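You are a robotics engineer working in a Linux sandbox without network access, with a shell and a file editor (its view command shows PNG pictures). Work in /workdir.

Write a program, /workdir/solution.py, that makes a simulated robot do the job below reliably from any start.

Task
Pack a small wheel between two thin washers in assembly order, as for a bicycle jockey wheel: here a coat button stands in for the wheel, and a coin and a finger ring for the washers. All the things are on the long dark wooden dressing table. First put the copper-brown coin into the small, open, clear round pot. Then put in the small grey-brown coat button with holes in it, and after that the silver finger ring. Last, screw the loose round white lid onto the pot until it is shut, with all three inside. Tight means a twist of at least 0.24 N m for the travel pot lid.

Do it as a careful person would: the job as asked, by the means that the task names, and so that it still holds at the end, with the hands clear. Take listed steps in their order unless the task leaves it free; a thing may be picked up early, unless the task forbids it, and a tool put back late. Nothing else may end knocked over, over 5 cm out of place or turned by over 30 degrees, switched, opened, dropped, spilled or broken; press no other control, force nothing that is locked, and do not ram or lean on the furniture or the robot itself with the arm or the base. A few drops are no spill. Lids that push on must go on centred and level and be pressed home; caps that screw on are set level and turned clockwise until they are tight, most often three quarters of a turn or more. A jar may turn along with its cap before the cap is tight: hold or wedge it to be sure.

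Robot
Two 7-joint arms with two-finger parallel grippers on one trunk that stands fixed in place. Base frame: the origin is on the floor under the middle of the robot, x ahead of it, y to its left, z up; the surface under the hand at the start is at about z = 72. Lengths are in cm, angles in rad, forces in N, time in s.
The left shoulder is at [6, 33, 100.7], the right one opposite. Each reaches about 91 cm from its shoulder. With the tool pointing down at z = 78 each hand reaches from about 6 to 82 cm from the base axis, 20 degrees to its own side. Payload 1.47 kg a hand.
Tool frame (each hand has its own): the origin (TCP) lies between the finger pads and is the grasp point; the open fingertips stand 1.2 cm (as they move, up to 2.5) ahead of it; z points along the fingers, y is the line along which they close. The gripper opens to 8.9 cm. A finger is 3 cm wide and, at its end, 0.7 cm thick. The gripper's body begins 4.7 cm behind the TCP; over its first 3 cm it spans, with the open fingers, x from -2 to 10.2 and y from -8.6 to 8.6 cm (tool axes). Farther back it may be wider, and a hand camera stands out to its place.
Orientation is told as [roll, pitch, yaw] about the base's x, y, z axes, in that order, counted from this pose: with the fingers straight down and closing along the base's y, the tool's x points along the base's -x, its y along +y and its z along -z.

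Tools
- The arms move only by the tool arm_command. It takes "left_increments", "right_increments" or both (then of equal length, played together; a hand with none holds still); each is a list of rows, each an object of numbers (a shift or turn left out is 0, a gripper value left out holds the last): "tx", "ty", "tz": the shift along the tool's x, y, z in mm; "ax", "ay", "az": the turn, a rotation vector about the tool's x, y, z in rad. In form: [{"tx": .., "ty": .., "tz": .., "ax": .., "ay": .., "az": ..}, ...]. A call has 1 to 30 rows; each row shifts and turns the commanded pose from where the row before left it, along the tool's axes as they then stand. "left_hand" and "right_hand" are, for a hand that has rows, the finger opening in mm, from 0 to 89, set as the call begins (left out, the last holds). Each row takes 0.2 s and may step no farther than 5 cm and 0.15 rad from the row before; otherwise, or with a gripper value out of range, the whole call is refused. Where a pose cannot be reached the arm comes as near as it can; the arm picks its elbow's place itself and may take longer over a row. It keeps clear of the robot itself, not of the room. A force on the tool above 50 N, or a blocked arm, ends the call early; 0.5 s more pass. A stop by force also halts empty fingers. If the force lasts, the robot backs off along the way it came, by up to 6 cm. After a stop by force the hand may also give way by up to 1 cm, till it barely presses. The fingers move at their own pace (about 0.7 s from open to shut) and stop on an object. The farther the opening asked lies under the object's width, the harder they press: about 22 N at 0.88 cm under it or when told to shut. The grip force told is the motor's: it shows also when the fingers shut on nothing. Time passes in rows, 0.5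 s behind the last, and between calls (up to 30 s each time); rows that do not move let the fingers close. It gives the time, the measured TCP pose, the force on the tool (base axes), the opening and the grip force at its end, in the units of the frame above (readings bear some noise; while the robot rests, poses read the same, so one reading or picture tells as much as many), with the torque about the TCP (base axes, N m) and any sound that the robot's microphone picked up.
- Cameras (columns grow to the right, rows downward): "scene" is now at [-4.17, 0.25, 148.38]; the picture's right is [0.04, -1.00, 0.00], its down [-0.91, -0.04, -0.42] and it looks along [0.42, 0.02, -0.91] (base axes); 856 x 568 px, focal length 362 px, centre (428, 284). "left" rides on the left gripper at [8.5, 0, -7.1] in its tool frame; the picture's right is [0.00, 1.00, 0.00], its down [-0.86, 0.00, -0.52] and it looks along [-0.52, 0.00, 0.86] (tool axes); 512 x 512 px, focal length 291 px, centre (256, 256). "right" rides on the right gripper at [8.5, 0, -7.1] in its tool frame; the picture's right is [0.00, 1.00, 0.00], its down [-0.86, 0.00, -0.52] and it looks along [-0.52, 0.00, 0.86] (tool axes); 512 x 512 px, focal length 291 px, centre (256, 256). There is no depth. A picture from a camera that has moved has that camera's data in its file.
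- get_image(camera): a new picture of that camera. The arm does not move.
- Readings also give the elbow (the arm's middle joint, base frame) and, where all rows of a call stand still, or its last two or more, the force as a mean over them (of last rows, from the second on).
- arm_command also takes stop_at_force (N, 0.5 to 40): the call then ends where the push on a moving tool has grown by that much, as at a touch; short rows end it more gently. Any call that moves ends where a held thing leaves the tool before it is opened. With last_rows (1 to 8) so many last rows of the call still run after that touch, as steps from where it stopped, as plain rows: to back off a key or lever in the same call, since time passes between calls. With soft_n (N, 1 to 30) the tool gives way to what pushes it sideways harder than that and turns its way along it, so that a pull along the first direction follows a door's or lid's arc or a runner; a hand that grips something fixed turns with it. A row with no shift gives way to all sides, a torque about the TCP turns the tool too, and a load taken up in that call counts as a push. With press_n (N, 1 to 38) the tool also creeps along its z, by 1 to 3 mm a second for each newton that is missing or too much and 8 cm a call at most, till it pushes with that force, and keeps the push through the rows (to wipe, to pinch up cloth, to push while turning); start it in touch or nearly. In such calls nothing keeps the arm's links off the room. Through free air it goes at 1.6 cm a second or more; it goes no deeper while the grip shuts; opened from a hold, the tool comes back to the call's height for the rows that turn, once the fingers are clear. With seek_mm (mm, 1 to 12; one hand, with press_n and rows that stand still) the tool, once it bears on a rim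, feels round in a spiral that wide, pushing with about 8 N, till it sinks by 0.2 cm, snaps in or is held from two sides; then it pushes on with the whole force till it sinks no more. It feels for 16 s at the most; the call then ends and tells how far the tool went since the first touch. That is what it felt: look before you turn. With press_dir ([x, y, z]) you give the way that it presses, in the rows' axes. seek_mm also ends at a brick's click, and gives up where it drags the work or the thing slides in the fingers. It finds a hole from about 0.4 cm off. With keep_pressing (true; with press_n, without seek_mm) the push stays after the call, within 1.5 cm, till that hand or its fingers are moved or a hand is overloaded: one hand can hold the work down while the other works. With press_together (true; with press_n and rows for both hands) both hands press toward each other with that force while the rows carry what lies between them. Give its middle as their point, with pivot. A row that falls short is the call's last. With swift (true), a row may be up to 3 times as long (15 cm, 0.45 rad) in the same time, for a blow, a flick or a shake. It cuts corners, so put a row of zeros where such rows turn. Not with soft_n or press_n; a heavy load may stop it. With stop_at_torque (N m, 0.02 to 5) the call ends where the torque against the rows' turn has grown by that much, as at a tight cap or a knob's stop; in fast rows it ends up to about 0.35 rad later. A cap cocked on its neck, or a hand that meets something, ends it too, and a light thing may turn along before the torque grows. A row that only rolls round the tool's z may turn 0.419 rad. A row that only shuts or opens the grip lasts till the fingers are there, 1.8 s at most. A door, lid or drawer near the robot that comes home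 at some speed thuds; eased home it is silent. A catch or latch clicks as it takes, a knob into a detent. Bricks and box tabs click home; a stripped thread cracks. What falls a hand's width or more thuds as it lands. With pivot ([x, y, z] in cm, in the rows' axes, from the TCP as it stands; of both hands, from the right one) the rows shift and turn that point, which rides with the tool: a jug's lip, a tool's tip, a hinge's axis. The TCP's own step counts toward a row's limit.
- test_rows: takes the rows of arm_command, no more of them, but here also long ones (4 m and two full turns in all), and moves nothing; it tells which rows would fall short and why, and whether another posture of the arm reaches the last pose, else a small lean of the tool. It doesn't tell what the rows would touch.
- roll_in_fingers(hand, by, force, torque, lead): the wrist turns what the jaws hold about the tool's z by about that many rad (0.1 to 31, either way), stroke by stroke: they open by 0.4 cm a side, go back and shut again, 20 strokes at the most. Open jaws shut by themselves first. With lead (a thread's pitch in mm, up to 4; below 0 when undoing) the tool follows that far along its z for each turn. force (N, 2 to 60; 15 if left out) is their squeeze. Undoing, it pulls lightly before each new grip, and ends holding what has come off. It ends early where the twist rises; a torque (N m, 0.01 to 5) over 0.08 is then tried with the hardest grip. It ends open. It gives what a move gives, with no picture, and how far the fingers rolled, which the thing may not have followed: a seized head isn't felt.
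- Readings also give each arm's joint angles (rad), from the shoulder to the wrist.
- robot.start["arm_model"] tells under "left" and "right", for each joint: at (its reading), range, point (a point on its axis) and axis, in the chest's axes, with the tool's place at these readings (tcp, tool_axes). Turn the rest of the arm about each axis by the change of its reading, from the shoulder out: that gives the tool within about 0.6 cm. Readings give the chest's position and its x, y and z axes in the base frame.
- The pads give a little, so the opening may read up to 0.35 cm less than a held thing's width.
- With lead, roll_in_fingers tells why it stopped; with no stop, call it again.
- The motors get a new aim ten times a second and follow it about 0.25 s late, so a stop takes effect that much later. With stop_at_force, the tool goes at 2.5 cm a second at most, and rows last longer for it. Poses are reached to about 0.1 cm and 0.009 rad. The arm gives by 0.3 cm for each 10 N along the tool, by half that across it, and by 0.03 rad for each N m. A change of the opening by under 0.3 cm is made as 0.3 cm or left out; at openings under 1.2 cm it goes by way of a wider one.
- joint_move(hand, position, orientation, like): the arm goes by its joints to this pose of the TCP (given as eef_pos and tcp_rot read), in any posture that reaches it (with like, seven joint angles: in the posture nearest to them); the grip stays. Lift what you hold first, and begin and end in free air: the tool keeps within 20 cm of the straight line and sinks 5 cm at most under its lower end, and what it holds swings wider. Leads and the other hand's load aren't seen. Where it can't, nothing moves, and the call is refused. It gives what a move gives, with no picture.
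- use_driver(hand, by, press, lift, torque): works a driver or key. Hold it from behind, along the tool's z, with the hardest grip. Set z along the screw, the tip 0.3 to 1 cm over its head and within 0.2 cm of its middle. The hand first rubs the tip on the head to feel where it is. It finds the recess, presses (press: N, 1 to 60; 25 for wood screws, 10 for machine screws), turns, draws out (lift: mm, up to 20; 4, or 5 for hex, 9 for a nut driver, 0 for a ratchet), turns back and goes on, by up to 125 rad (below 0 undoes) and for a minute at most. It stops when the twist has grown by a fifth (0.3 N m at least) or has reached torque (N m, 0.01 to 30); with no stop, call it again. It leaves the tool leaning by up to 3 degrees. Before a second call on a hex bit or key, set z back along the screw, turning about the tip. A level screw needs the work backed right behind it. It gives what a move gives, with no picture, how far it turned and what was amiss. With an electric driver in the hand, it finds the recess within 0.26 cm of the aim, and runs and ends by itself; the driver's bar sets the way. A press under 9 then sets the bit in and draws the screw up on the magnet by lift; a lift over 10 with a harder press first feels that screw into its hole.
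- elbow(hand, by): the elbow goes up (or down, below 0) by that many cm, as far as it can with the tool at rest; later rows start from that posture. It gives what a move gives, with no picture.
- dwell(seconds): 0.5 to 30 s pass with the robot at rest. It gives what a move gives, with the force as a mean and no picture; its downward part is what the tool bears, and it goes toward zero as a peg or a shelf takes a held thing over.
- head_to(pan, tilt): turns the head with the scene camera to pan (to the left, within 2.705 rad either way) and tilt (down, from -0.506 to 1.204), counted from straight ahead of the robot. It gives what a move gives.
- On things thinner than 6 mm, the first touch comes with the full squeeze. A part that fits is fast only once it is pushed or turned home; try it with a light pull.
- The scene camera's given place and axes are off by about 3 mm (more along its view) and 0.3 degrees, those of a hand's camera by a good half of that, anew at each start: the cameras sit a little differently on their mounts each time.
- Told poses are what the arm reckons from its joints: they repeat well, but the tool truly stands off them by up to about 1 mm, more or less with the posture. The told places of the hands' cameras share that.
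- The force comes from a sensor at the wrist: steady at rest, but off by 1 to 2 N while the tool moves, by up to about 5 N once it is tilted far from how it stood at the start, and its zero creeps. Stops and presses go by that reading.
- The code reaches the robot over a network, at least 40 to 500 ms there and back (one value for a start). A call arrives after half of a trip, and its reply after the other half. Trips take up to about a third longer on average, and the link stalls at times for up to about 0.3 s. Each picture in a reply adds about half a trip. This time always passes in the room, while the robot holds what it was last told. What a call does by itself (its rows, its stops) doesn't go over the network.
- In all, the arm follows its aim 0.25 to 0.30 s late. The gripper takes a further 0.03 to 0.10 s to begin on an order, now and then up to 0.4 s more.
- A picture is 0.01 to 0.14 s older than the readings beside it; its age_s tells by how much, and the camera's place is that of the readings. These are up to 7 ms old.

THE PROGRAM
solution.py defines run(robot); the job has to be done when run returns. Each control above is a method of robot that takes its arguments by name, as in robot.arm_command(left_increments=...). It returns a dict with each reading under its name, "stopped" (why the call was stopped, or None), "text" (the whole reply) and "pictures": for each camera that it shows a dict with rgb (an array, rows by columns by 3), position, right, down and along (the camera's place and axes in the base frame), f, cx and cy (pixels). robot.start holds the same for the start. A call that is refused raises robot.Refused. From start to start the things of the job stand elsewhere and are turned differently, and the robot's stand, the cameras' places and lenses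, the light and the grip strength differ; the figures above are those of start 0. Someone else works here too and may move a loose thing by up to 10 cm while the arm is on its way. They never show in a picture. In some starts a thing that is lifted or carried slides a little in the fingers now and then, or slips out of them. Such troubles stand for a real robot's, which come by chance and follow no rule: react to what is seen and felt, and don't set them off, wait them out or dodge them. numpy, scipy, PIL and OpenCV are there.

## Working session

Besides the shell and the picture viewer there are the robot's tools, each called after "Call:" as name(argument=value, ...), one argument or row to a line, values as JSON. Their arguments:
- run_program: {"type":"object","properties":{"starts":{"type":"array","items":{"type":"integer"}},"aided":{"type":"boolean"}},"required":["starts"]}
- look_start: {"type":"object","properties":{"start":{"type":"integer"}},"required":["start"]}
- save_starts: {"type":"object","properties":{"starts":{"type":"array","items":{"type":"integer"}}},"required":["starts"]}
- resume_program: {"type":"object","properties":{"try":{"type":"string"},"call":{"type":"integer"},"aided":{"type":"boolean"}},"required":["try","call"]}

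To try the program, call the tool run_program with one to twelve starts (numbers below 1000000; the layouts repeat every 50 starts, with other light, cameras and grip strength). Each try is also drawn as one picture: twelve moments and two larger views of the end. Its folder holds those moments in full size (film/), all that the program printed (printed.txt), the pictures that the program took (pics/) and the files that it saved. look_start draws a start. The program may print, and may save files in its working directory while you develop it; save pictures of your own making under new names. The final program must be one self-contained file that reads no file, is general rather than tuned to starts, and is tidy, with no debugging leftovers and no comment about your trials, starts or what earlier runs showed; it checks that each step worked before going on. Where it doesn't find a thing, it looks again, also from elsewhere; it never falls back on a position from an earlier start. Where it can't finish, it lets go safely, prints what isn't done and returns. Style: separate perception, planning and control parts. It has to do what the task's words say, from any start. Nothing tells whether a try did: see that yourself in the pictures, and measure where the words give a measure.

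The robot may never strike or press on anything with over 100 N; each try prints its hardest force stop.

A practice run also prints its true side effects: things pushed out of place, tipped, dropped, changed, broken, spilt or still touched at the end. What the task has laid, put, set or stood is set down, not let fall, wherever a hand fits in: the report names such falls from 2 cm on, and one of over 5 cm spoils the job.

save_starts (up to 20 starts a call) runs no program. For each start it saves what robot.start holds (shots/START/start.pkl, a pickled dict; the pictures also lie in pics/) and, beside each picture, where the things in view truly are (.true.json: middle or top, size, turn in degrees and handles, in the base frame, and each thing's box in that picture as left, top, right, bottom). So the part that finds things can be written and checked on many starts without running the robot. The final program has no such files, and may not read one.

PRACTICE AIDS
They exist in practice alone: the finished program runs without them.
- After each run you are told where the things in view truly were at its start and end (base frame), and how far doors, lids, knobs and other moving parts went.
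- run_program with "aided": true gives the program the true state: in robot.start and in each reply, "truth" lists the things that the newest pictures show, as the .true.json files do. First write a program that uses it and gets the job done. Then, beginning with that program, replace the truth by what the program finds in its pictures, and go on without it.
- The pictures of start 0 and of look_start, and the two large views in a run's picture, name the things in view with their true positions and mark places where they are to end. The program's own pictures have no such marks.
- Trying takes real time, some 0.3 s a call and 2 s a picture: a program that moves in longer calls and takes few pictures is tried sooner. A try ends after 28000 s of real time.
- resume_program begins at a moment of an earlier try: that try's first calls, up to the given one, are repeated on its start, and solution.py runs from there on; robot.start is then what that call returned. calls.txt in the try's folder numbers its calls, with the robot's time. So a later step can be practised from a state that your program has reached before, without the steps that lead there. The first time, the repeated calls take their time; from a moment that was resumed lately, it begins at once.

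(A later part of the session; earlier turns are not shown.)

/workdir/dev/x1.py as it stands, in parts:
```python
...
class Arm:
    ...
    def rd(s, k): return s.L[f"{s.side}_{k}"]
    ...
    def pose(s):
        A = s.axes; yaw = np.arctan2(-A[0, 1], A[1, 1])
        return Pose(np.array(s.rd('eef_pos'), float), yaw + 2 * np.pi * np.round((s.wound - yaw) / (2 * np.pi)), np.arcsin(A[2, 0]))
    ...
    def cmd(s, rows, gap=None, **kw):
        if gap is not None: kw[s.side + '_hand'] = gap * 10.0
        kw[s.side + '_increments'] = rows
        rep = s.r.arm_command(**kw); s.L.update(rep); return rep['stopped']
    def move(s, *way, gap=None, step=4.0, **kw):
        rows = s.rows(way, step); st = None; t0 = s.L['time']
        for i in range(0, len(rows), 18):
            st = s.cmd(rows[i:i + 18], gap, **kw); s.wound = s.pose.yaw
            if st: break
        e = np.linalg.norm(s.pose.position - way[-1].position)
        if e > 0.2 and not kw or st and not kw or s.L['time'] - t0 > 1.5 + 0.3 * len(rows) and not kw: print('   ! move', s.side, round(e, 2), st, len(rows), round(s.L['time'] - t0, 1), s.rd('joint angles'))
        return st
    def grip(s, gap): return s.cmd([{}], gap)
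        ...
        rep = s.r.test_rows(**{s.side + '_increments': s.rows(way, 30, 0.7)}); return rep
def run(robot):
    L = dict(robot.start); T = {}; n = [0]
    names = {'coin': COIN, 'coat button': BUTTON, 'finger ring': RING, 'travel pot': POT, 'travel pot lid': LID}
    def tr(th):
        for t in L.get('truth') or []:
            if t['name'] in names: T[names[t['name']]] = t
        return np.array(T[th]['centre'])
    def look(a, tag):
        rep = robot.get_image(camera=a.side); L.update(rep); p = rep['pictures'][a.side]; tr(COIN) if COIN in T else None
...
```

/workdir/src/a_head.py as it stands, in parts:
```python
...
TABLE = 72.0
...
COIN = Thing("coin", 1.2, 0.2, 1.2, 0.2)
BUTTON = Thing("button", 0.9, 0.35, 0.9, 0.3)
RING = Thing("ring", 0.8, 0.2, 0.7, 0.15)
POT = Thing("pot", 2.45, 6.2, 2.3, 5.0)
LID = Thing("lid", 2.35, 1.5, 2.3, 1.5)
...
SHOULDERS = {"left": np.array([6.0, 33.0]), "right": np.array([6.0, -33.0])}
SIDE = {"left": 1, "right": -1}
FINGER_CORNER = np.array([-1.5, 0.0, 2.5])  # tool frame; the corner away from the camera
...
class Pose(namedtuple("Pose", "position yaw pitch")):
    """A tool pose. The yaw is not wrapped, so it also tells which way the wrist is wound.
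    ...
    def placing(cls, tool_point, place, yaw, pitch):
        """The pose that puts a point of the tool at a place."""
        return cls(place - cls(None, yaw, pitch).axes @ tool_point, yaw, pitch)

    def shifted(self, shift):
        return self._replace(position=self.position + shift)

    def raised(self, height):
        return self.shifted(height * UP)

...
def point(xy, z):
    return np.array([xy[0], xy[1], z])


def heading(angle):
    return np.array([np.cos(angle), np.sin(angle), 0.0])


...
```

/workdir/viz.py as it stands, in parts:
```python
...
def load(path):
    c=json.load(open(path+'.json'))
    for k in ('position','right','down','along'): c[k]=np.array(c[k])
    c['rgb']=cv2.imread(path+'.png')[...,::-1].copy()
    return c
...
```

View /tmp/m.png

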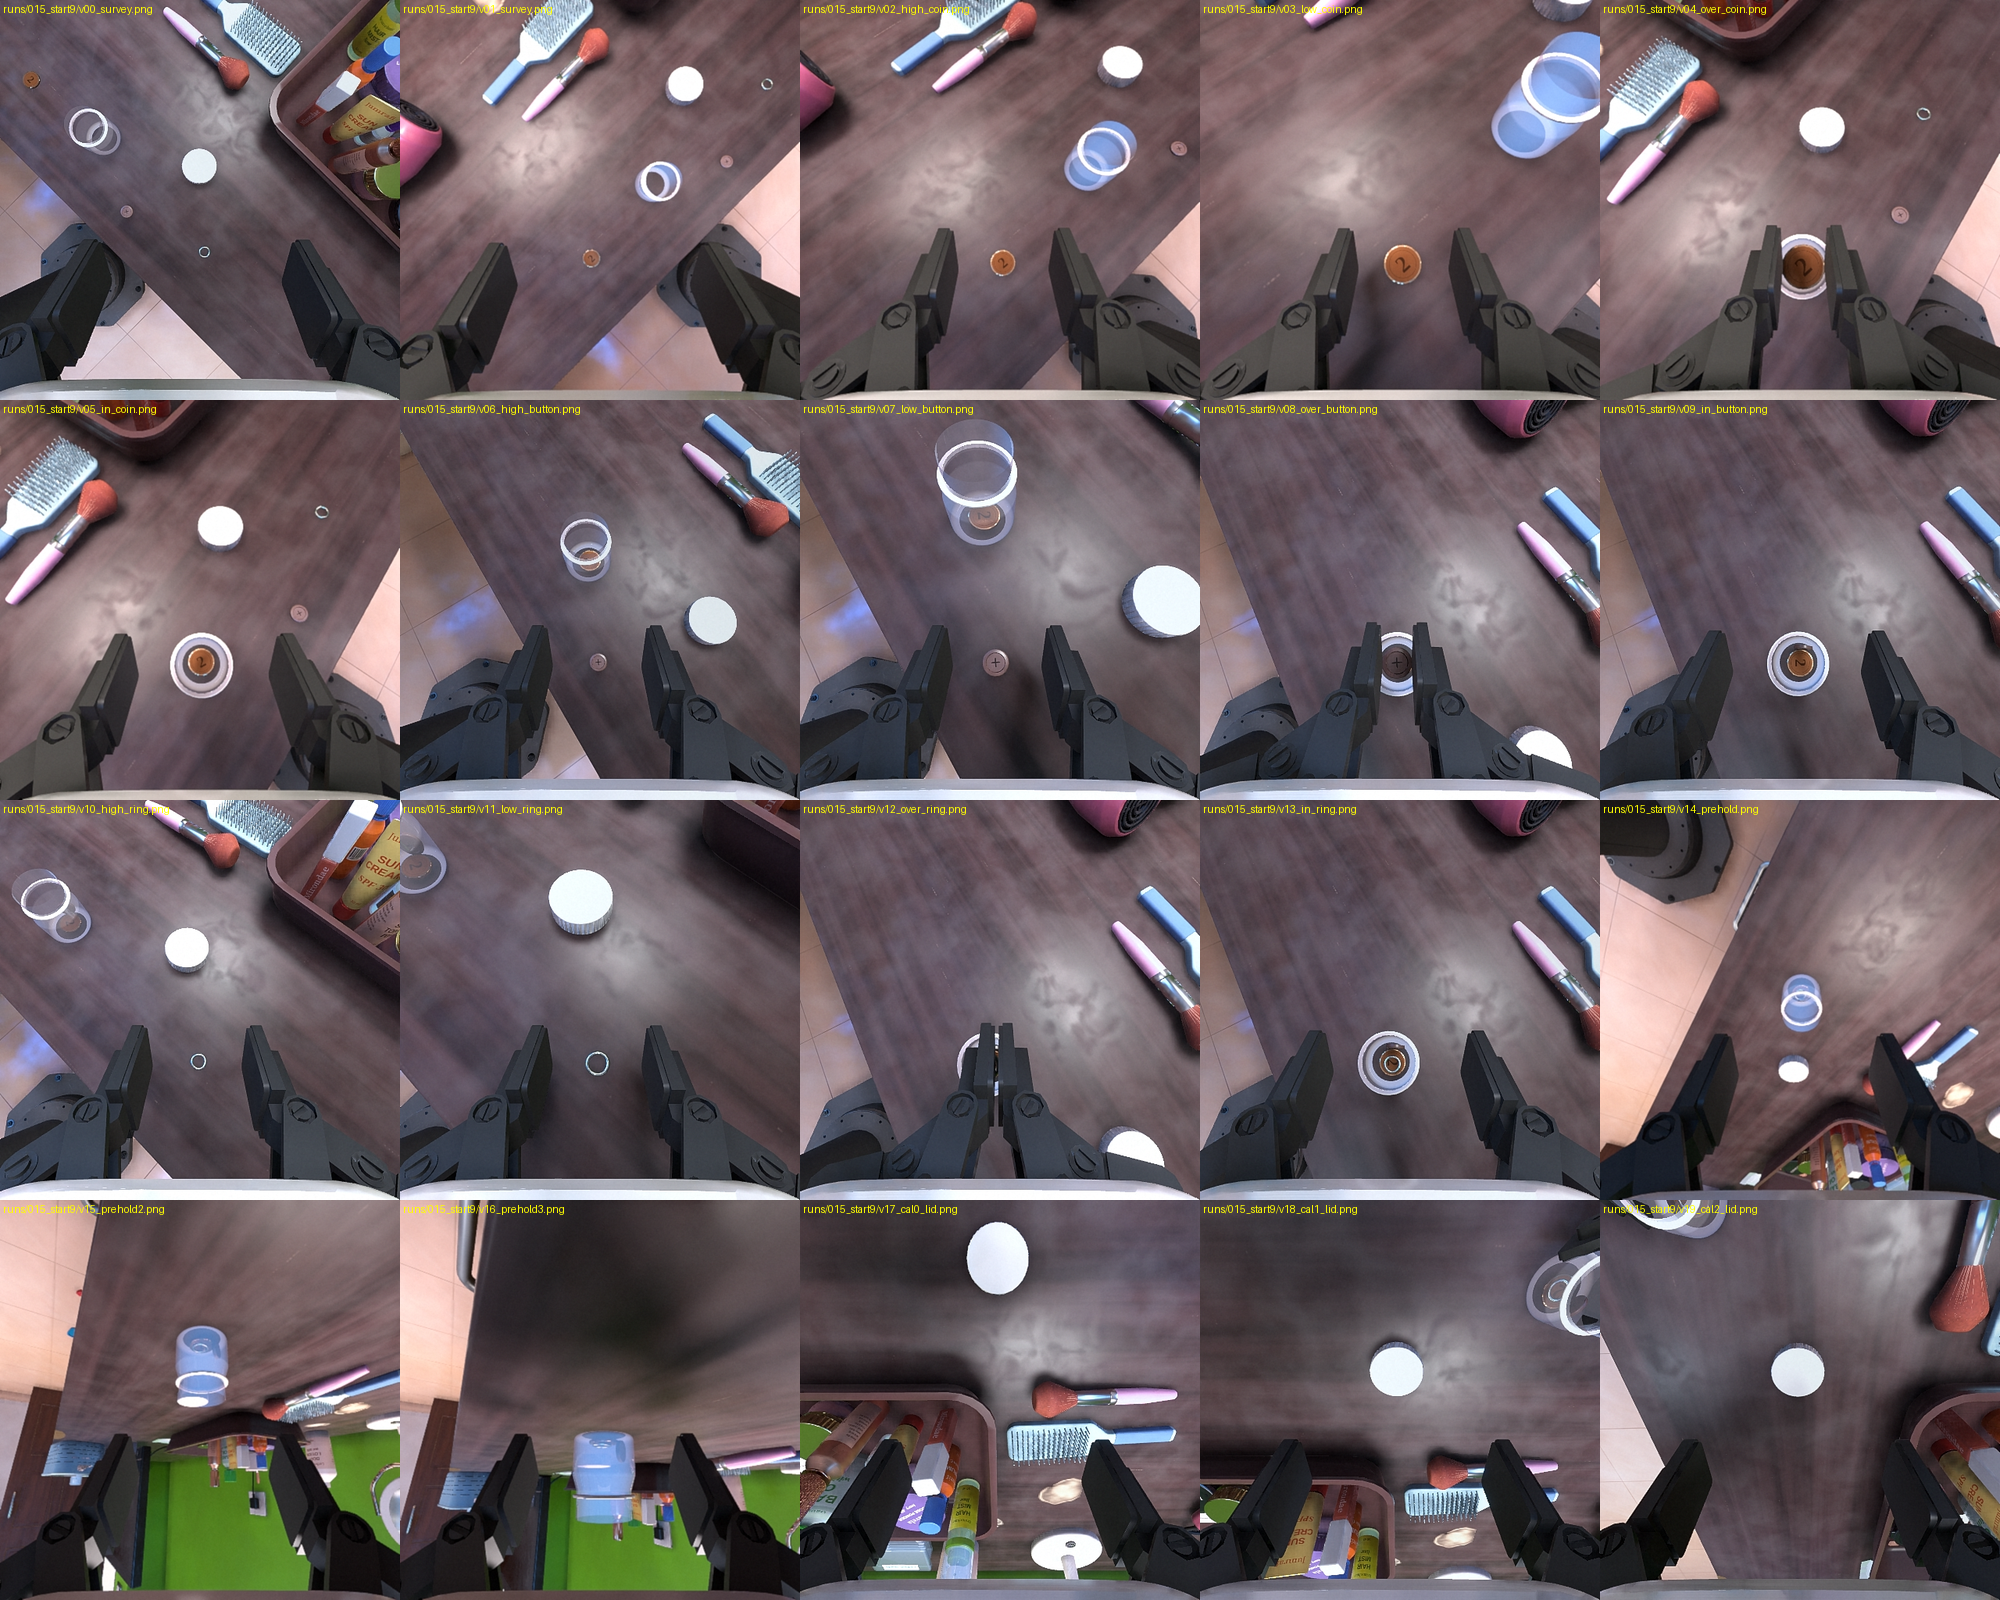

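```bash
cd /workdir; cat > dev/ik.py <<'EOF'
import pickle, numpy as np, sys
sys.path.insert(0,'src')
from a_head import *
from scipy.optimize import least_squares
M=pickle.load(open('shots/0/start.pkl','rb'))['arm_model']
def fk(side,q):
    m=M[side]; p=np.array(m['tcp'],float); A=np.array(m['tool_axes']).T
    for i in range(6,-1,-1):
        R=Rotation.from_rotvec(np.array(m['axis'][i])*(q[i]-m['at'][i])).as_matrix(); c=np.array(m['point'][i])
        p=c+R@(p-c); A=R@A
    return p+[0,0,100.7],A
def ik(side,P,q0):
    def f(x):
        q=np.insert(x,2,q0[2]); p,A=fk(side,q)
        return np.r_[(p-P.position)/30,Rotation.from_matrix(A.T@P.axes).as_rotvec()]
    r=least_squares(f,np.delete(q0,2)); return np.insert(r.x,2,q0[2]).round(2),round(r.cost,5)
if __name__=='__main__':
  for side in ('left','right'):
    s=SIDE[side]
    for xy in ([46,18*s],[58,-10*s],[54,14*s]):
        d=np.array(xy)-SHOULDERS[side]; phi=np.arctan2(d[1],d[0])
        for z,dy,pitch in ((84,0,0.8),(74,0,0.8),(74,0.5,.8),(74,-0.5,.8),(74,1.2,.8),(94,0,0.55),(85,0,0),(85,1,0),(85,-2.5,0)):
            P=Pose(point(xy,z),phi+s*(np.pi+dy),pitch)
            print(side,xy,z,dy,pitch,round(phi,2),*ik(side,P,np.array([-s*phi,.5,0,2,0,1-2*pitch,dy])))
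  for xy in ([46,-10],[54,5],[70,27]):
    for hy in (-.6,-1,-1.3,-1.57):
      for p in (.7,.9):
        print('hold',xy,hy,p,*ik('left',Pose(point(xy,75),hy+2*np.pi,-p),np.array([0,.5,0,2,1,.5,1.])))
EOF
python3 dev/ik.py
```

```text
left [46, 18] 84 0 0.8 -0.36 [ 0.36  0.12  0.    2.92 -0.   -0.71  0.  ] 0.0
left [46, 18] 74 0 0.8 -0.36 [ 0.36  0.65  0.    2.78 -0.   -1.09 -0.  ] 0.0
left [46, 18] 74 0.5 0.8 -0.36 [ 0.78  0.65  0.    2.65  0.82 -0.9   0.16] 0.0
left [46, 18] 74 -0.5 0.8 -0.36 [-0.06  0.65  0.    2.65 -0.82 -0.9  -0.16] 0.0
left [46, 18] 74 1.2 0.8 -0.36 [ 0.89  0.84  0.    1.98  2.01 -0.9  -0.41] 0.0
left [46, 18] 94 0 0.55 -0.36 [ 0.36 -0.39  0.    2.75  0.    0.24 -0.  ] 0.0
left [46, 18] 85 0 0 -0.36 [ 0.36  0.04  0.    2.37 -0.    0.74 -0.  ] 0.0
left [46, 18] 85 1 0 -0.36 [ 0.36  0.04  0.    2.37 -0.    0.74  1.  ] 0.0
left [46, 18] 85 -2.5 0 -0.36 [ 0.36  0.04  0.    2.37 -0.    0.74 -2.5 ] 0.0
left [58, -10] 84 0 0.8 -0.69 [ 0.69  0.6   0.    2.03 -0.   -0.29 -0.  ] 0.0
left [58, -10] 74 0 0.8 -0.69 [ 0.69  0.87  0.    1.93 -0.   -0.46 -0.  ] 0.0
left [58, -10] 74 0.5 0.8 -0.69 [ 0.98  1.04  0.    1.46  1.59 -0.53 -0.99] 0.0
left [58, -10] 74 -0.5 0.8 -0.69 [ 0.4   1.04  0.    1.46 -1.59 -0.53  0.99] 0.0
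left [58, -10] 74 1.2 0.8 -0.69 [ 0.99  1.53  0.    0.44  2.26 -1.15 -1.32] 0.01323
left [58, -10] 94 0 0.55 -0.69 [ 0.69  0.4   0.    1.83 -0.    0.37  0.  ] 0.0
left [58, -10] 85 0 0 -0.69 [ 0.69  0.84  0.    1.14 -0.    1.16  0.  ] 0.0
left [58, -10] 85 1 0 -0.69 [ 0.69  0.84  0.    1.14 -0.    1.16  1.  ] 0.0
left [58, -10] 85 -2.5 0 -0.69 [ 0.69  0.84  0.    1.14 -0.    1.16 -2.5 ] 0.0
left [54, 14] 84 0 0.8 -0.38 [ 0.38  0.29  0.    2.63 -0.   -0.57  0.  ] 0.0
left [54, 14] 74 0 0.8 -0.38 [ 0.38  0.67  0.    2.51 -0.   -0.84 -0.  ] 0.0
left [54, 14] 74 0.5 0.8 -0.38 [ 0.73  0.72  0.    2.34  0.92 -0.75 -0.09] 0.0
left [54, 14] 74 -0.5 0.8 -0.38 [ 0.03  0.72  0.    2.34 -0.92 -0.75  0.09] 0.0
left [54, 14] 74 1.2 0.8 -0.38 [ 0.8   1.03  0.    1.52  2.1  -0.98 -0.73] 0.0
left [54, 14] 94 0 0.55 -0.38 [ 0.38 -0.08  0.    2.45  0.    0.22 -0.  ] 0.0
left [54, 14] 85 0 0 -0.38 [ 0.38  0.3   0.    2.02 -0.    0.83  0.  ] 0.0
left [54, 14] 85 1 0 -0.38 [ 0.38  0.3   0.    2.02 -0.    0.83  1.  ] 0.0
left [54, 14] 85 -2.5 0 -0.38 [ 0.38  0.3   0.    2.02 -0.    0.83 -2.5 ] 0.0
right [46, -18] 84 0 0.8 0.36 [ 0.36  0.12  0.    2.92 -0.   -0.71  0.  ] 0.0
right [46, -18] 74 0 0.8 0.36 [ 0.36  0.65  0.    2.78 -0.   -1.09  0.  ] 0.0
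right [46, -18] 74 0.5 0.8 0.36 [ 0.78  0.65  0.    2.65  0.82 -0.9   0.16] 0.0
right [46, -18] 74 -0.5 0.8 0.36 [-0.06  0.65  0.    2.65 -0.82 -0.9  -0.16] 0.0
right [46, -18] 74 1.2 0.8 0.36 [ 0.89  0.84  0.    1.98  2.01 -0.89 -0.41] 0.0
right [46, -18] 94 0 0.55 0.36 [ 0.36 -0.39  0.    2.75  0.    0.24 -0.  ] 0.0
right [46, -18] 85 0 0 0.36 [ 0.36  0.04  0.    2.37  0.    0.74 -0.  ] 0.0
right [46, -18] 85 1 0 0.36 [0.36 0.04 0.   2.37 0.   0.74 1.  ] 0.0
right [46, -18] 85 -2.5 0 0.36 [ 0.36  0.04  0.    2.37  0.    0.74 -2.5 ] 0.0
right [58, 10] 84 0 0.8 0.69 [ 0.69  0.6   0.    2.03 -0.   -0.29  0.  ] 0.0
right [58, 10] 74 0 0.8 0.69 [ 0.69  0.87  0.    1.93 -0.   -0.46  0.  ] 0.0
right [58, 10] 74 0.5 0.8 0.69 [ 0.98  1.04  0.    1.46  1.59 -0.53 -0.99] 0.0
right [58, 10] 74 -0.5 0.8 0.69 [ 0.4   1.04  0.    1.46 -1.59 -0.53  0.99] 0.0
right [58, 10] 74 1.2 0.8 0.69 [ 0.99  1.53  0.    0.44  2.26 -1.15 -1.32] 0.01321
right [58, 10] 94 0 0.55 0.69 [ 0.69  0.4   0.    1.83  0.    0.37 -0.  ] 0.0
right [58, 10] 85 0 0 0.69 [ 0.69  0.84  0.    1.14 -0.    1.16 -0.  ] 0.0
right [58, 10] 85 1 0 0.69 [ 0.69  0.84  0.    1.14 -0.    1.16  1.  ] 0.0
right [58, 10] 85 -2.5 0 0.69 [ 0.69  0.84  0.    1.14  0.    1.16 -2.5 ] 0.0
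right [54, -14] 84 0 0.8 0.38 [ 0.38  0.29  0.    2.63 -0.   -0.57  0.  ] 0.0
right [54, -14] 74 0 0.8 0.38 [ 0.38  0.67  0.    2.51 -0.   -0.84  0.  ] 0.0
right [54, -14] 74 0.5 0.8 0.38 [ 0.73  0.72  0.    2.34  0.92 -0.75 -0.09] 0.0
right [54, -14] 74 -0.5 0.8 0.38 [ 0.03  0.72  0.    2.34 -0.92 -0.75  0.09] 0.0
right [54, -14] 74 1.2 0.8 0.38 [ 0.8   1.03  0.    1.52  2.1  -0.98 -0.73] 0.0
right [54, -14] 94 0 0.55 0.38 [ 0.38 -0.08  0.    2.45  0.    0.22 -0.  ] 0.0
right [54, -14] 85 0 0 0.38 [ 0.38  0.3   0.    2.02  0.    0.83 -0.  ] 0.0
right [54, -14] 85 1 0 0.38 [0.38 0.3  0.   2.02 0.   0.83 1.  ] 0.0
right [54, -14] 85 -2.5 0 0.38 [ 0.38  0.3   0.    2.02  0.    0.83 -2.5 ] 0.0
hold [46, -10] -0.6 0.7 [ 0.99  0.68  0.    2.21  0.56 -0.47  2.93] 0.0
hold [46, -10] -0.6 0.9 [ 0.85  0.58  0.    2.06  3.63  0.43 -0.29] 0.0
hold [46, -10] -1 0.7 [0.87 0.61 0.   1.92 2.41 0.12 0.63] 0.0
hold [46, -10] -1 0.9 [0.8  0.58 0.   2.05 2.75 0.41 0.24] 0.0
hold [46, -10] -1.3 0.7 [0.81 0.59 0.   2.   1.85 0.32 0.89] 0.0
hold [46, -10] -1.3 0.9 [0.74 0.59 0.   2.06 2.18 0.54 0.51] 0.0
hold [46, -10] -1.57 0.7 [0.73 0.6  0.   1.99 1.5  0.5  0.95] 0.0
hold [46, -10] -1.57 0.9 [0.66 0.63 0.   2.01 1.76 0.68 0.65] 0.0
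hold [54, 5] -0.6 0.7 [0.55 0.55 0.   2.   2.87 0.12 0.23] 0.0
hold [54, 5] -0.6 0.9 [0.52 0.51 0.   2.17 2.99 0.45 0.08] 0.0
hold [54, 5] -1 0.7 [0.51 0.52 0.   2.11 1.96 0.33 0.78] 0.0
hold [54, 5] -1 0.9 [0.43 0.53 0.   2.18 2.24 0.57 0.44] 0.0
hold [54, 5] -1.3 0.7 [0.43 0.54 0.   2.09 1.54 0.52 0.86] 0.0
hold [54, 5] -1.3 0.9 [0.34 0.57 0.   2.11 1.77 0.71 0.59] 0.0
hold [54, 5] -1.57 0.7 [0.36 0.59 0.   2.01 1.24 0.69 0.87] 0.0
hold [54, 5] -1.57 0.9 [0.28 0.64 0.   2.   1.42 0.87 0.66] 0.0
hold [70, 27] -0.6 0.7 [0.08 0.71 0.   1.81 1.61 0.32 1.12] 0.0
hold [70, 27] -0.6 0.9 [0.02 0.71 0.   1.85 2.03 0.5  0.68] 0.0
hold [70, 27] -1 0.7 [-0.03  0.76  0.    1.72  1.21  0.63  1.1 ] 0.0
hold [70, 27] -1 0.9 [-0.09  0.79  0.    1.73  1.47  0.77  0.83] 0.0
hold [70, 27] -1.3 0.7 [-0.09  0.85  0.    1.55  0.97  0.87  1.05] 0.0
hold [70, 27] -1.3 0.9 [-0.15  0.9   0.    1.52  1.16  1.01  0.88] 0.0
hold [70, 27] -1.57 0.7 [-0.12  0.96  0.    1.32  0.8   1.11  0.99] 0.0
hold [70, 27] -1.57 0.9 [-0.18  1.05  0.    1.23  0.94  1.26  0.89] 0.0
```

```bash
cd /workdir; python3 - <<'EOF'
s=open('dev/x1.py').read()
head=s[:s.index('def run(robot):')]
open('dev/arm0.py','w').write(head)
EOF
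cat > dev/x2.py <<'EOF'
def run(robot):
    L = dict(robot.start); T = {}
    names = {'coin': COIN, 'coat button': BUTTON, 'finger ring': RING, 'travel pot': POT, 'travel pot lid': LID}
    def tr(th):
        for t in L.get('truth') or []:
            if t['name'] in names: T[names[t['name']]] = t
        return np.array(T[th]['centre'])
    tr(COIN)
    A = {h: Arm(robot, L, h) for h in ('left', 'right')}; left, right = A['left'], A['right']
    def phi(a, xy): d = xy[:2] - SHOULDERS[a.side]; return np.arctan2(d[1], d[0])
    def jm(a, P, like=None):
        s = SIDE[a.side]; f = phi(a, P.position); t0 = L['time']
        like = like or [-s * f, 0.5, 0, 2.2, 0, 1 - 2 * P.pitch, s * (P.yaw - f) - np.pi]
        rpy = Rotation.from_matrix(P.axes @ np.diag([-1., 1, -1])).as_euler('xyz')
        L.update(robot.joint_move(hand=a.side, position=P.position.tolist(), orientation=rpy.tolist(), like=[float(x) for x in like])); a.wound = P.yaw
        print('jm', round(L['time'] - t0, 1), round(np.linalg.norm(a.pose.position - P.position), 2), a.rd('joint angles'), L['stopped'])
    if tr(POT)[0] < 50:
        a = left; xy = np.array([50., 28]); hy = phi(a, xy) - 0.8
        jm(a, Pose(point(xy, 90), hy + 2 * np.pi, -0.8), [-phi(a, xy), .55, 0, 2.1, 1.6, .6, .7]); a.grip(4.9)
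        for p in (0.75, 0.85, 0.95, 1.1):
            H = Pose.placing(np.array([1.5, 0, 2.3]), point(xy, TABLE), hy + 2 * np.pi, -p)
            a.move(H.raised(6)); a.move(H.raised(-0.4), step=0.15, stop_at_force=2); z = a.pose.position[2] - H.position[2]
            a.move(a.pose.raised(-0.15)); F = np.array(a.rd('contact_force')); M = np.array(a.rd('moment'))
            print('pitch', p, 'touch', round(z, 2), F, M, a.rd('joint angles')); a.move(H.raised(6))
        a.move(H.raised(18))
        a = right; lid = tr(LID); G = Pose(point(lid, TABLE + 0.5 + 2.33), 0., 0.)
        jm(a, G.raised(14)); a.move(G.raised(0.5), gap=6); a.move(G); a.grip(0)
        def sh(t): print(t, (a.pose.position - G.position).round(2), a.rd('contact_force'), a.rd('finger_gap'), a.rd('joint angles'))
        sh('grip')
        for k in range(2):
            a.cmd([{'az': 0.1}] * 5, press_n=5); sh('turn'); Q = a.pose; a.grip(5.4); sh('open'); a.move(Q._replace(yaw=0.)); sh('back'); a.cmd([{}]); sh('wait'); a.move(G); sh('G'); a.grip(0); sh('grip')
        for k in range(2):
            a.move(a.pose.raised(-0.12)); sh('push'); a.cmd([{'az': 0.1}] * 5); sh('turn'); Q = a.pose; a.grip(5.4); sh('open'); a.move(Q._replace(yaw=0.)); sh('back'); a.grip(0); sh('grip')
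        a.grip(6); a.move(G.raised(14)); return
    a = right; th = BUTTON; first = True
    for var in ('a', 'b', 'c', 'd', 'a', 'b', 'c', 'd', 'a', 'b', 'c', 'd'):
        c = tr(th)
        if T[th]['tilt'] % 180 > 20 or c[2] < 71: break
        yaw = phi(a, c) - np.pi; pitch = 0.8
        G = Pose.placing(FINGER_CORNER, point(c, TABLE), yaw, pitch)
        if var == 'd': G = G.shifted(-heading(yaw) * -0.25)
        if first: jm(a, G.raised(14)); L.update(robot.get_image(camera='right'))
        a.move(G.raised(0.5), gap=2.6); a.move(G.raised(-0.4), step=0.1, stop_at_force=2); a.move(a.pose.raised(-0.12)); a.grip(1.55 if var == 'c' else 0)
        if first: print(a.rd('joint angles'))
        first = False
        D = Pose.placing(FINGER_CORNER, np.array([52, -22 + 10, 78.]), yaw, pitch); a.move(G.raised(6), D, step=2); c0 = tr(th); t0 = T[th]['tilt']; g = a.rd('finger_gap')
        a.grip(8.9 if var == 'b' else 2.6); a.cmd([{}] * 2)
        print(var, g, t0, '->', (tr(th) - c0).round(1), T[th]['tilt'])
EOF
cat src/a_head.py dev/arm0.py dev/x2.py > solution.py; python3 -c "import solution"
```

```text
(no output)
```

Call:
run_program(
  starts=[18,3],
  aided=true,
)

```text
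start 18: the program ran to its end; ended at 106 s after 53 calls; force stops 0; side effects: none; picture: runs/016_start18/film.png
truly, at the start (base frame, cm): coin middle [52.0, 18.0, 72.1], turned -90.0 degrees; travel pot middle [47.3, 1.3, 75.1], turned -176.0 degrees; coat button middle [48.9, -6.1, 72.2], turned -104.0 degrees; finger ring middle [51.0, -18.3, 72.1], turned 139.0 degrees; toner cap middle [73.8, -21.6, 84.4], turned -40.0 degrees; travel pot lid middle [60.0, -8.0, 72.7], turned -90.0 degrees; toner bottle middle [73.8, -21.6, 79.0], turned -40.0 degrees; coral lip tint cap middle [75.0, -13.7, 80.4], turned -78.0 degrees; sun cream tube middle [76.2, -18.1, 77.9], turned 105.0 degrees; eye cream jar lid middle [75.6, -26.3, 76.2], turned -90.0 degrees; coral lip tint middle [75.0, -13.7, 75.8], turned -78.0 degrees; violet perfume cap middle [79.0, -21.3, 78.8], turned -40.0 degrees
truly, at the end (base frame, cm): coin middle [52.0, 18.0, 72.1], turned -90.0 degrees; travel pot middle [47.3, 1.3, 75.1], turned -176.0 degrees; coat button middle [48.9, -6.1, 72.2], turned -104.0 degrees; finger ring middle [51.0, -18.3, 72.1], turned 139.0 degrees; travel pot lid middle [60.4, -8.0, 72.7], turned 155.0 degrees; coral lip tint cap middle [75.0, -13.7, 80.4], turned -78.0 degrees; toner cap middle [73.8, -21.6, 84.4], turned -40.0 degrees; coral lip tint middle [75.0, -13.7, 75.8], turned -78.0 degrees; powder brush middle [72.3, 3.3, 73.2], turned -32.0 degrees; sun cream tube middle [76.2, -18.1, 77.9], turned 105.0 degrees; toner bottle middle [73.8, -21.6, 79.0], turned -40.0 degrees; serum cap middle [80.7, -14.3, 81.0], turned -160.0 degrees; sun cream tube cap middle [76.2, -18.1, 73.3], turned 105.0 degrees; serum bottle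 middle [80.7, -14.3, 77.2], turned -160.0 degrees; violet perfume cap middle [79.0, -21.3, 78.8], turned -40.0 degrees; hair brush middle [78.5, 3.0, 73.2], turned -86.0 degrees
truly, parts that move: top chest drawer slides from 0 (shut) to 328 (open) mm: 0 at the start, 0 to 0 on the way, 0 at the end; hair dryer switch slides from 0 (shut) to 14 (open) mm: -0 at the start, -0 to -0 on the way, -0 at the end; right cupboard door turns from 0 (shut) to 100 (open) degrees: 0 at the start, 0 to 0 on the way, 0 at the end
, 1.028, 0.295]
jm 2.4 0.06 [0.168, 0.515, 0.33, 1.6, -0.183, 1.058, -2.595] None
grip [-0.05 -0.03  0.03] [0.4, -0.1, -0.1] 4.72 [0.192, 0.726, 0.281, 1.696, -0.274, 0.75, -2.529]
turn [ 0.11 -0.12  0.03] [0.5, -1.7, 5.7] 4.72 [0.271, 0.717, 0.188, 1.693, -0.188, 0.742, -2.082]
open [ 0.09 -0.13  0.02] [0.2, -0.1, 0.0] 5.43 [0.269, 0.716, 0.188, 1.695, -0.188, 0.742, -2.084]
   ! move right 0.41 None 4 1.7 [0.18, 0.738, 0.297, 1.689, -0.295, 0.756, -2.525]
back [-0.06  0.02 -0.31] [0.2, 0.5, 0.2] 5.43 [0.18, 0.738, 0.297, 1.689, -0.295, 0.756, -2.525]
wait [-0.03  0.03 -0.33] [0.1, -0.1, 0.0] 5.43 [0.18, 0.74, 0.297, 1.688, -0.295, 0.756, -2.524]
G [-0.04  0.01  0.  ] [0.1, 0.0, -0.2] 5.43 [0.178, 0.733, 0.298, 1.688, -0.293, 0.761, -2.524]
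grip [-0.04  0.01 -0.01] [0.1, 0.1, -0.2] 4.72 [0.178, 0.733, 0.298, 1.689, -0.293, 0.761, -2.524]
turn [ 0.22 -0.06 -0.02] [0.4, -2.1, 5.7] 4.72 [0.255, 0.724, 0.206, 1.682, -0.204, 0.75, -2.08]
open [ 0.2  -0.02 -0.03] [0.1, -0.2, -0.4] 5.4 [0.255, 0.726, 0.208, 1.682, -0.204, 0.752, -2.082]
   ! move right 0.53 None 4 1.8 [0.162, 0.745, 0.316, 1.688, -0.311, 0.756, -2.522]
back [-0.08 -0.07 -0.46] [0.3, -0.3, -0.1] 5.4 [0.162, 0.745, 0.316, 1.688, -0.311, 0.756, -2.522]
wait [-0.04 -0.1  -0.43] [0.2, -0.1, -0.1] 5.4 [0.162, 0.745, 0.314, 1.688, -0.309, 0.756, -2.52]
G [ 0.07  0.02 -0.02] [0.1, 0.0, -0.4] 5.4 [0.162, 0.74, 0.318, 1.682, -0.307, 0.766, -2.52]
grip [ 0.04  0.02 -0.06] [0.1, -0.2, -0.2] 4.67 [0.162, 0.742, 0.318, 1.682, -0.305, 0.766, -2.519]
push [ 0.06  0.03 -0.06] [-0.4, -0.4, 1.7] 4.67 [0.161, 0.742, 0.318, 1.682, -0.305, 0.764, -2.52]
turn [ 0.09  0.   -0.06] [-0.6, 0.2, 2.6] 4.67 [0.239, 0.726, 0.225, 1.686, -0.218, 0.75, -2.068]
open [ 0.05  0.04 -0.14] [0.1, 0.2, -0.1] 5.4 [0.241, 0.726, 0.225, 1.688, -0.22, 0.749, -2.066]
back [ 0.04 -0.07 -0.05] [0.2, 0.0, -0.1] 5.4 [0.15, 0.745, 0.332, 1.679, -0.323, 0.773, -2.515]
grip [ 0.09  0.03 -0.01] [0.1, 0.1, 0.0] 4.67 [0.152, 0.747, 0.332, 1.674, -0.323, 0.777, -2.513]
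push [ 0.1   0.03 -0.02] [-0.4, -0.4, 2.1] 4.67 [0.152, 0.747, 0.332, 1.672, -0.323, 0.778, -2.513]
turn [ 0.1  -0.05 -0.01] [0.8, -0.4, 2.2] 4.67 [0.248, 0.726, 0.215, 1.681, -0.204, 0.759, -2.082]
open [ 0.07 -0.05 -0.18] [0.1, 0.0, -0.1] 5.4 [0.248, 0.73, 0.215, 1.682, -0.206, 0.756, -2.082]
back [ 0.1  -0.04  0.03] [0.2, 0.3, -0.2] 5.4 [0.162, 0.742, 0.319, 1.679, -0.312, 0.771, -2.515]
grip [0.09 0.   0.05] [-0.1, 0.1, -0.1] 4.64 [0.162, 0.74, 0.319, 1.679, -0.312, 0.771, -2.515]

start 3: the program ran to its end; ended at 28 s after 16 calls; force stops 0; side effects: none; picture: runs/016_start3/film.png
truly, at the start (base frame, cm): coin middle [51.2, 18.8, 72.1], turned 21.0 degrees; travel pot middle [65.0, 9.7, 75.1], turned -92.0 degrees; coat button middle [54.5, -4.8, 72.2], turned 35.0 degrees; finger ring middle [52.0, -17.0, 72.1], turned -90.0 degrees; toner cap middle [73.8, -21.6, 84.4], turned -40.0 degrees; travel pot lid middle [60.0, -8.0, 72.7], turned -90.0 degrees; coral lip tint cap middle [75.0, -13.7, 80.4], turned -78.0 degrees; toner bottle middle [73.8, -21.6, 79.0], turned -40.0 degrees; sun cream tube middle [76.2, -18.1, 77.9], turned 105.0 degrees
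truly, at the end (base frame, cm): 
truly, parts that move: top chest drawer slides from 0 (shut) to 328 (open) mm: 0 at the start, 0 to 0 on the way, 0 at the end
jm 3.8 0.05 [0.55, 0.197, -0.038, 2.51, -0.051, -0.363, 0.042] None
[0.63, 0.684, -0.12, 2.402, -0.063, -0.745, 0.108]
   ! move right 0.08 stopped in row 7 (right hand): the held thing left the tool; the commanded pose is now the measured one 7 2.4 [0.463, 0.391, -0.14, 2.648, -0.267, -0.703, 0.108]
a 0.0 180 -> [0. 0. 0.] 180
b 1.72 179 -> [0. 0. 0.] 179
```

```bash
cd /workdir; head -8 runs/016_start18/printed.txt; cat runs/016_start3/calls.txt; cat runs/016_start3/printed.txt
```

```text
jm 5.2 0.05 [-0.037, -0.136, -0.065, 2.56, 1.281, 0.679, 1.089] None
pitch 0.75 touch 0.01 [1.  0.2 3.5] [ 0.03  0.25 -0.14] [-0.117, 0.33, 0.042, 2.459, 1.747, 0.606, 0.517]
   ! move left 0.22 None 2 1.5 [-0.11, 0.133, 0.042, 2.525, 1.564, 0.597, 0.747]
pitch 0.85 touch 0.21 [ 1.8 -0.4  3.1] [ 0.25  0.37 -0.12] [-0.155, 0.346, 0.017, 2.477, 1.791, 0.719, 0.421]
pitch 0.95 touch 1.46 [ 2.  -0.8  3.5] [ 0.25  0.39 -0.15] [-0.201, 0.342, -0.007, 2.498, 1.789, 0.85, 0.365]
pitch 1.1 touch 3.24 [ 1.7 -0.8  3.9] [ 0.34  0.39 -0.12] [-0.264, 0.351, -0.038, 2.524, 1.785, 1.028, 0.295]
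jm 2.4 0.06 [0.168, 0.515, 0.33, 1.6, -0.183, 1.058, -2.595] None
grip [-0.05 -0.03  0.03] [0.4, -0.1, -0.1] 4.72 [0.192, 0.726, 0.281, 1.696, -0.274, 0.75, -2.529]
1 3.8 s joint_move
2 4.2 s get_image
3 6.1 s arm_command
4 8.4 s arm_command
5 9.6 s arm_command
6 11.1 s arm_command
7 13.5 s arm_command
8 15.1 s arm_command
9 16.3 s arm_command
10 17.6 s arm_command
11 20.0 s arm_command
12 21.1 s arm_command
13 22.6 s arm_command
14 24.5 s arm_command
15 26.2 s arm_command
16 27.6 s arm_command
jm 3.8 0.05 [0.55, 0.197, -0.038, 2.51, -0.051, -0.363, 0.042] None
[0.63, 0.684, -0.12, 2.402, -0.063, -0.745, 0.108]
   ! move right 0.08 stopped in row 7 (right hand): the held thing left the tool; the commanded pose is now the measured one 7 2.4 [0.463, 0.391, -0.14, 2.648, -0.267, -0.703, 0.108]
a 0.0 180 -> [0. 0. 0.] 180
b 1.72 179 -> [0. 0. 0.] 179
```

View /workdir/runs/016_start3/film.png

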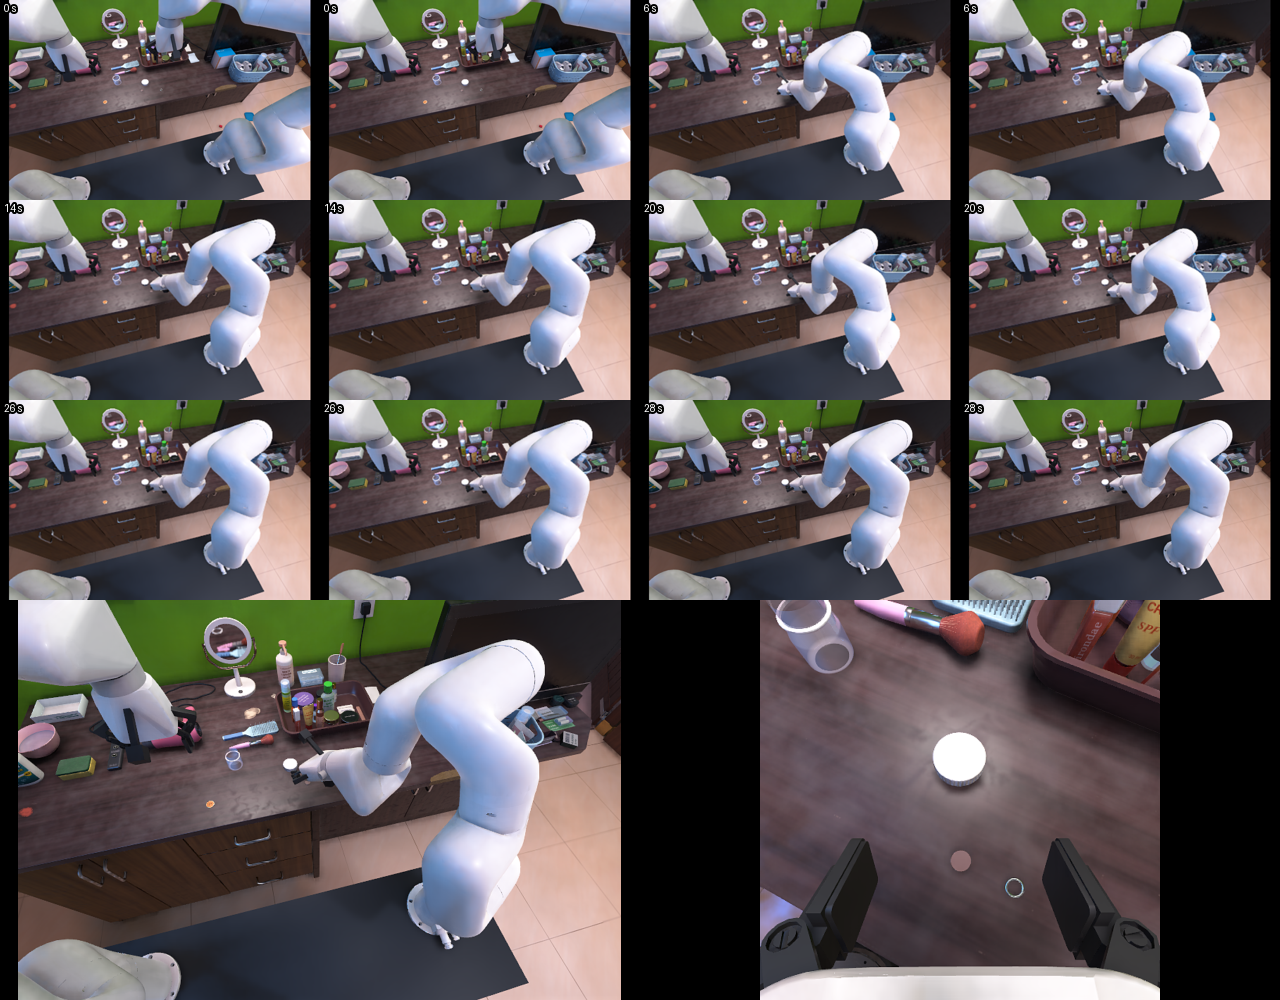

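```bash
cd /workdir
python3 - <<'EOF'
s=open('dev/x2.py').read()
i=s.index("    if tr(POT)[0] < 50:")
s=s[:i]+'''    a = right; th = BUTTON; first = True
    def see(): L.update(robot.get_image(camera='right')); return tr(th)
    for var in 'abcde' * 2:
        c = tr(th)
        if abs(T[th]['tilt'] - 90) < 70 or c[2] < 71: break
        yaw = phi(a, c) - np.pi; pitch = 0.8 if var != 'e' else 0.55
        G = Pose.placing(FINGER_CORNER, point(c, TABLE), yaw, pitch)
        if var == 'd': G = G.shifted(-heading(yaw) * 0.3)
        if first: jm(a, G.raised(14))
        first = False
        a.move(G.raised(0.5), gap=2.6); a.move(G.raised(-0.4), step=0.1, stop_at_force=2); a.move(a.pose.raised(-0.12)); a.grip(1.55 if var == 'c' else 0)
        D = Pose.placing(FINGER_CORNER, np.array([53, -6, 78.]), yaw, pitch); a.move(G.raised(6), D, step=2); c0 = tr(th); t0 = T[th]['tilt']; g = a.rd('finger_gap')
        a.grip(8.9 if var == 'b' else 2.6); a.grip(6); c = see()
        print(var, g, t0, '->', (c - [53, -6, 72.2]).round(1), T[th]['tilt'])
'''
open('dev/x3.py','w').write(s)
EOF
cat src/a_head.py dev/arm0.py dev/x3.py > solution.py; python3 -c "import solution"
```

```text
(no output)
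```

Call:
run_program(
  starts=[21,35],
  aided=true,
)

```text
start 21: the program ran to its end; ended at 113 s after 81 calls; force stops 0; side effects: none; picture: runs/017_start21/film.png
truly, at the start (base frame, cm): coin middle [58.7, 25.0, 72.1], turned -152.0 degrees; travel pot middle [69.8, 26.9, 75.1], turned 83.0 degrees; coat button middle [58.4, -0.6, 72.2], turned -148.0 degrees; finger ring middle [58.6, -13.8, 72.1], turned 63.0 degrees; travel pot lid middle [65.0, -3.0, 72.7], turned -90.0 degrees; toner cap middle [78.8, -16.6, 84.4], turned -40.0 degrees; coral lip tint cap middle [80.0, -8.7, 80.4], turned -78.0 degrees; toner bottle middle [78.8, -16.6, 79.0], turned -40.0 degrees
truly, at the end (base frame, cm): coin middle [58.7, 25.0, 72.1], turned -152.0 degrees; travel pot middle [69.8, 26.9, 75.1], turned 83.0 degrees; coat button middle [50.6, -7.2, 72.2], turned 116.0 degrees; finger ring middle [58.6, -13.8, 72.1], turned 63.0 degrees; travel pot lid middle [65.0, -3.0, 72.7], turned -90.0 degrees; coral lip tint cap middle [80.0, -8.7, 80.4], turned -78.0 degrees; coral lip tint middle [80.0, -8.7, 75.8], turned -78.0 degrees; powder brush middle [77.3, 8.3, 73.2], turned -32.0 degrees; toner bottle middle [78.8, -16.6, 79.0], turned -40.0 degrees; toner cap middle [78.8, -16.6, 84.4], turned -40.0 degrees; sun cream tube middle [81.2, -13.1, 77.9], turned 105.0 degrees; sun cream tube cap middle [81.2, -13.1, 73.3], turned 105.0 degrees; eye cream jar lid middle [80.6, -21.3, 76.2], turned -90.0 degrees; eye cream jar middle [80.6, -21.3, 74.5], turned -90.0 degrees; top chest drawer middle [66.2, 13.9, 58.8], slid to 0.0 (shut 0.0, open 32.8); violet perfume cap middle [84.0, -16.3, 78.8], turned -40.0 degrees
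truly, parts that move: top chest drawer slides from 0 (shut) to 328 (open) mm: 0 at the start, 0 to 0 on the way, 0 at the end
jm 4.1 0.02 [0.682, 0.337, -0.194, 2.295, -0.288, -0.297, 0.284] None
a 1.8 0 -> [ 0.1 -0.3  0. ] 180
b 1.8 180 -> [ 2.4 -1.5  0. ] 180
c 1.76 180 -> [0.6 0.7 0. ] 0
d 1.76 1 -> [4.3 0.9 0. ] 0
e 1.76 0 -> [0. 0. 0.] 0
a 1.76 0 -> [-0.1  0.   0. ] 0
b 1.76 0 -> [0.5 3.2 0. ] 0
c 1.76 0 -> [-0.1  0.   0. ] 0
d 1.72 0 -> [-0.3 -0.1  5.8] 0
e 0.0 180 -> [-2.4 -1.2  0. ] 180

start 35: the program ran to its end; ended at 96 s after 65 calls; force stops 0; side effects: button on the floor; picture: runs/017_start35/film.png
truly, at the start (base frame, cm): coin middle [57.3, 24.3, 72.1], turned 98.0 degrees; travel pot middle [73.3, 22.9, 75.1], turned 169.0 degrees; coat button middle [53.9, -0.9, 72.2], turned -156.0 degrees; finger ring middle [55.7, -13.0, 72.1], turned 38.0 degrees; travel pot lid middle [65.0, -3.0, 72.7], turned -90.0 degrees; powder brush middle [77.3, 8.3, 73.2], turned -32.0 degrees
truly, at the end (base frame, cm): coin middle [57.3, 24.3, 72.1], turned 98.0 degrees; travel pot middle [73.3, 22.9, 75.1], turned 169.0 degrees; coat button middle [35.2, -6.1, 0.2], turned -171.0 degrees; travel pot lid middle [65.0, -3.0, 72.7], turned -90.0 degrees; coral lip tint cap middle [80.0, -8.7, 80.4], turned -78.0 degrees; coral lip tint middle [80.0, -8.7, 75.8], turned -78.0 degrees; toner bottle middle [78.8, -16.6, 79.0], turned -40.0 degrees; powder brush middle [77.3, 8.3, 73.2], turned -32.0 degrees; toner cap middle [78.8, -16.6, 84.4], turned -40.0 degrees; sun cream tube middle [81.2, -13.1, 77.9], turned 105.0 degrees; sun cream tube cap middle [81.2, -13.1, 73.3], turned 105.0 degrees; eye cream jar lid middle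 [80.6, -21.3, 76.2], turned -90.0 degrees; eye cream jar middle [80.6, -21.3, 74.5], turned -90.0 degrees; top chest drawer middle [66.2, 13.9, 58.8], slid to 0.0 (shut 0.0, open 32.8); serum cap middle [85.7, -9.3, 81.0], turned -160.0 degrees; violet perfume middle [84.0, -16.3, 75.9], turned -40.0 degrees
truly, parts that move: top chest drawer slides from 0 (shut) to 328 (open) mm: 0 at the start, 0 to 0 on the way, 0 at the end
jm 3.5 0.09 [0.349, 0.246, 0.312, 2.442, 0.291, -0.346, -0.283] None
   ! move right 0.22 None 4 1.7 [0.405, 0.698, 0.23, 2.344, 0.154, -0.703, -0.232]
a 1.75 0 -> [-0.1  0.1  5.8] 0
b 1.75 179 -> [ 0.8 -1.3  0. ] 0
c 1.79 0 -> [-0.2  0.   0. ] 0
   ! move right 0.93 stopped in row 4 (right hand): the held thing left the tool; the commanded pose is now the measured one 5 1.5 [0.33, 0.48, 0.236, 2.522, 0.143, -0.654, -0.183]
d 0.0 0 -> [-0.3 -0.1  0. ] 0
e 1.79 0 -> [0.  0.1 5.8] 0
   ! move right 2.0 stopped in row 3 (right hand): the held thing left the tool; the commanded pose is now the measured one 4 1.3 [0.307, 0.524, 0.258, 2.515, 0.152, -0.693, -0.206]
a 0.0 0 -> [0.  0.1 5.8] 0
b 0.0 180 -> [6.3 3.  0. ] 180
c 1.75 180 -> [-17.8  -0.1 -72. ] 0
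```

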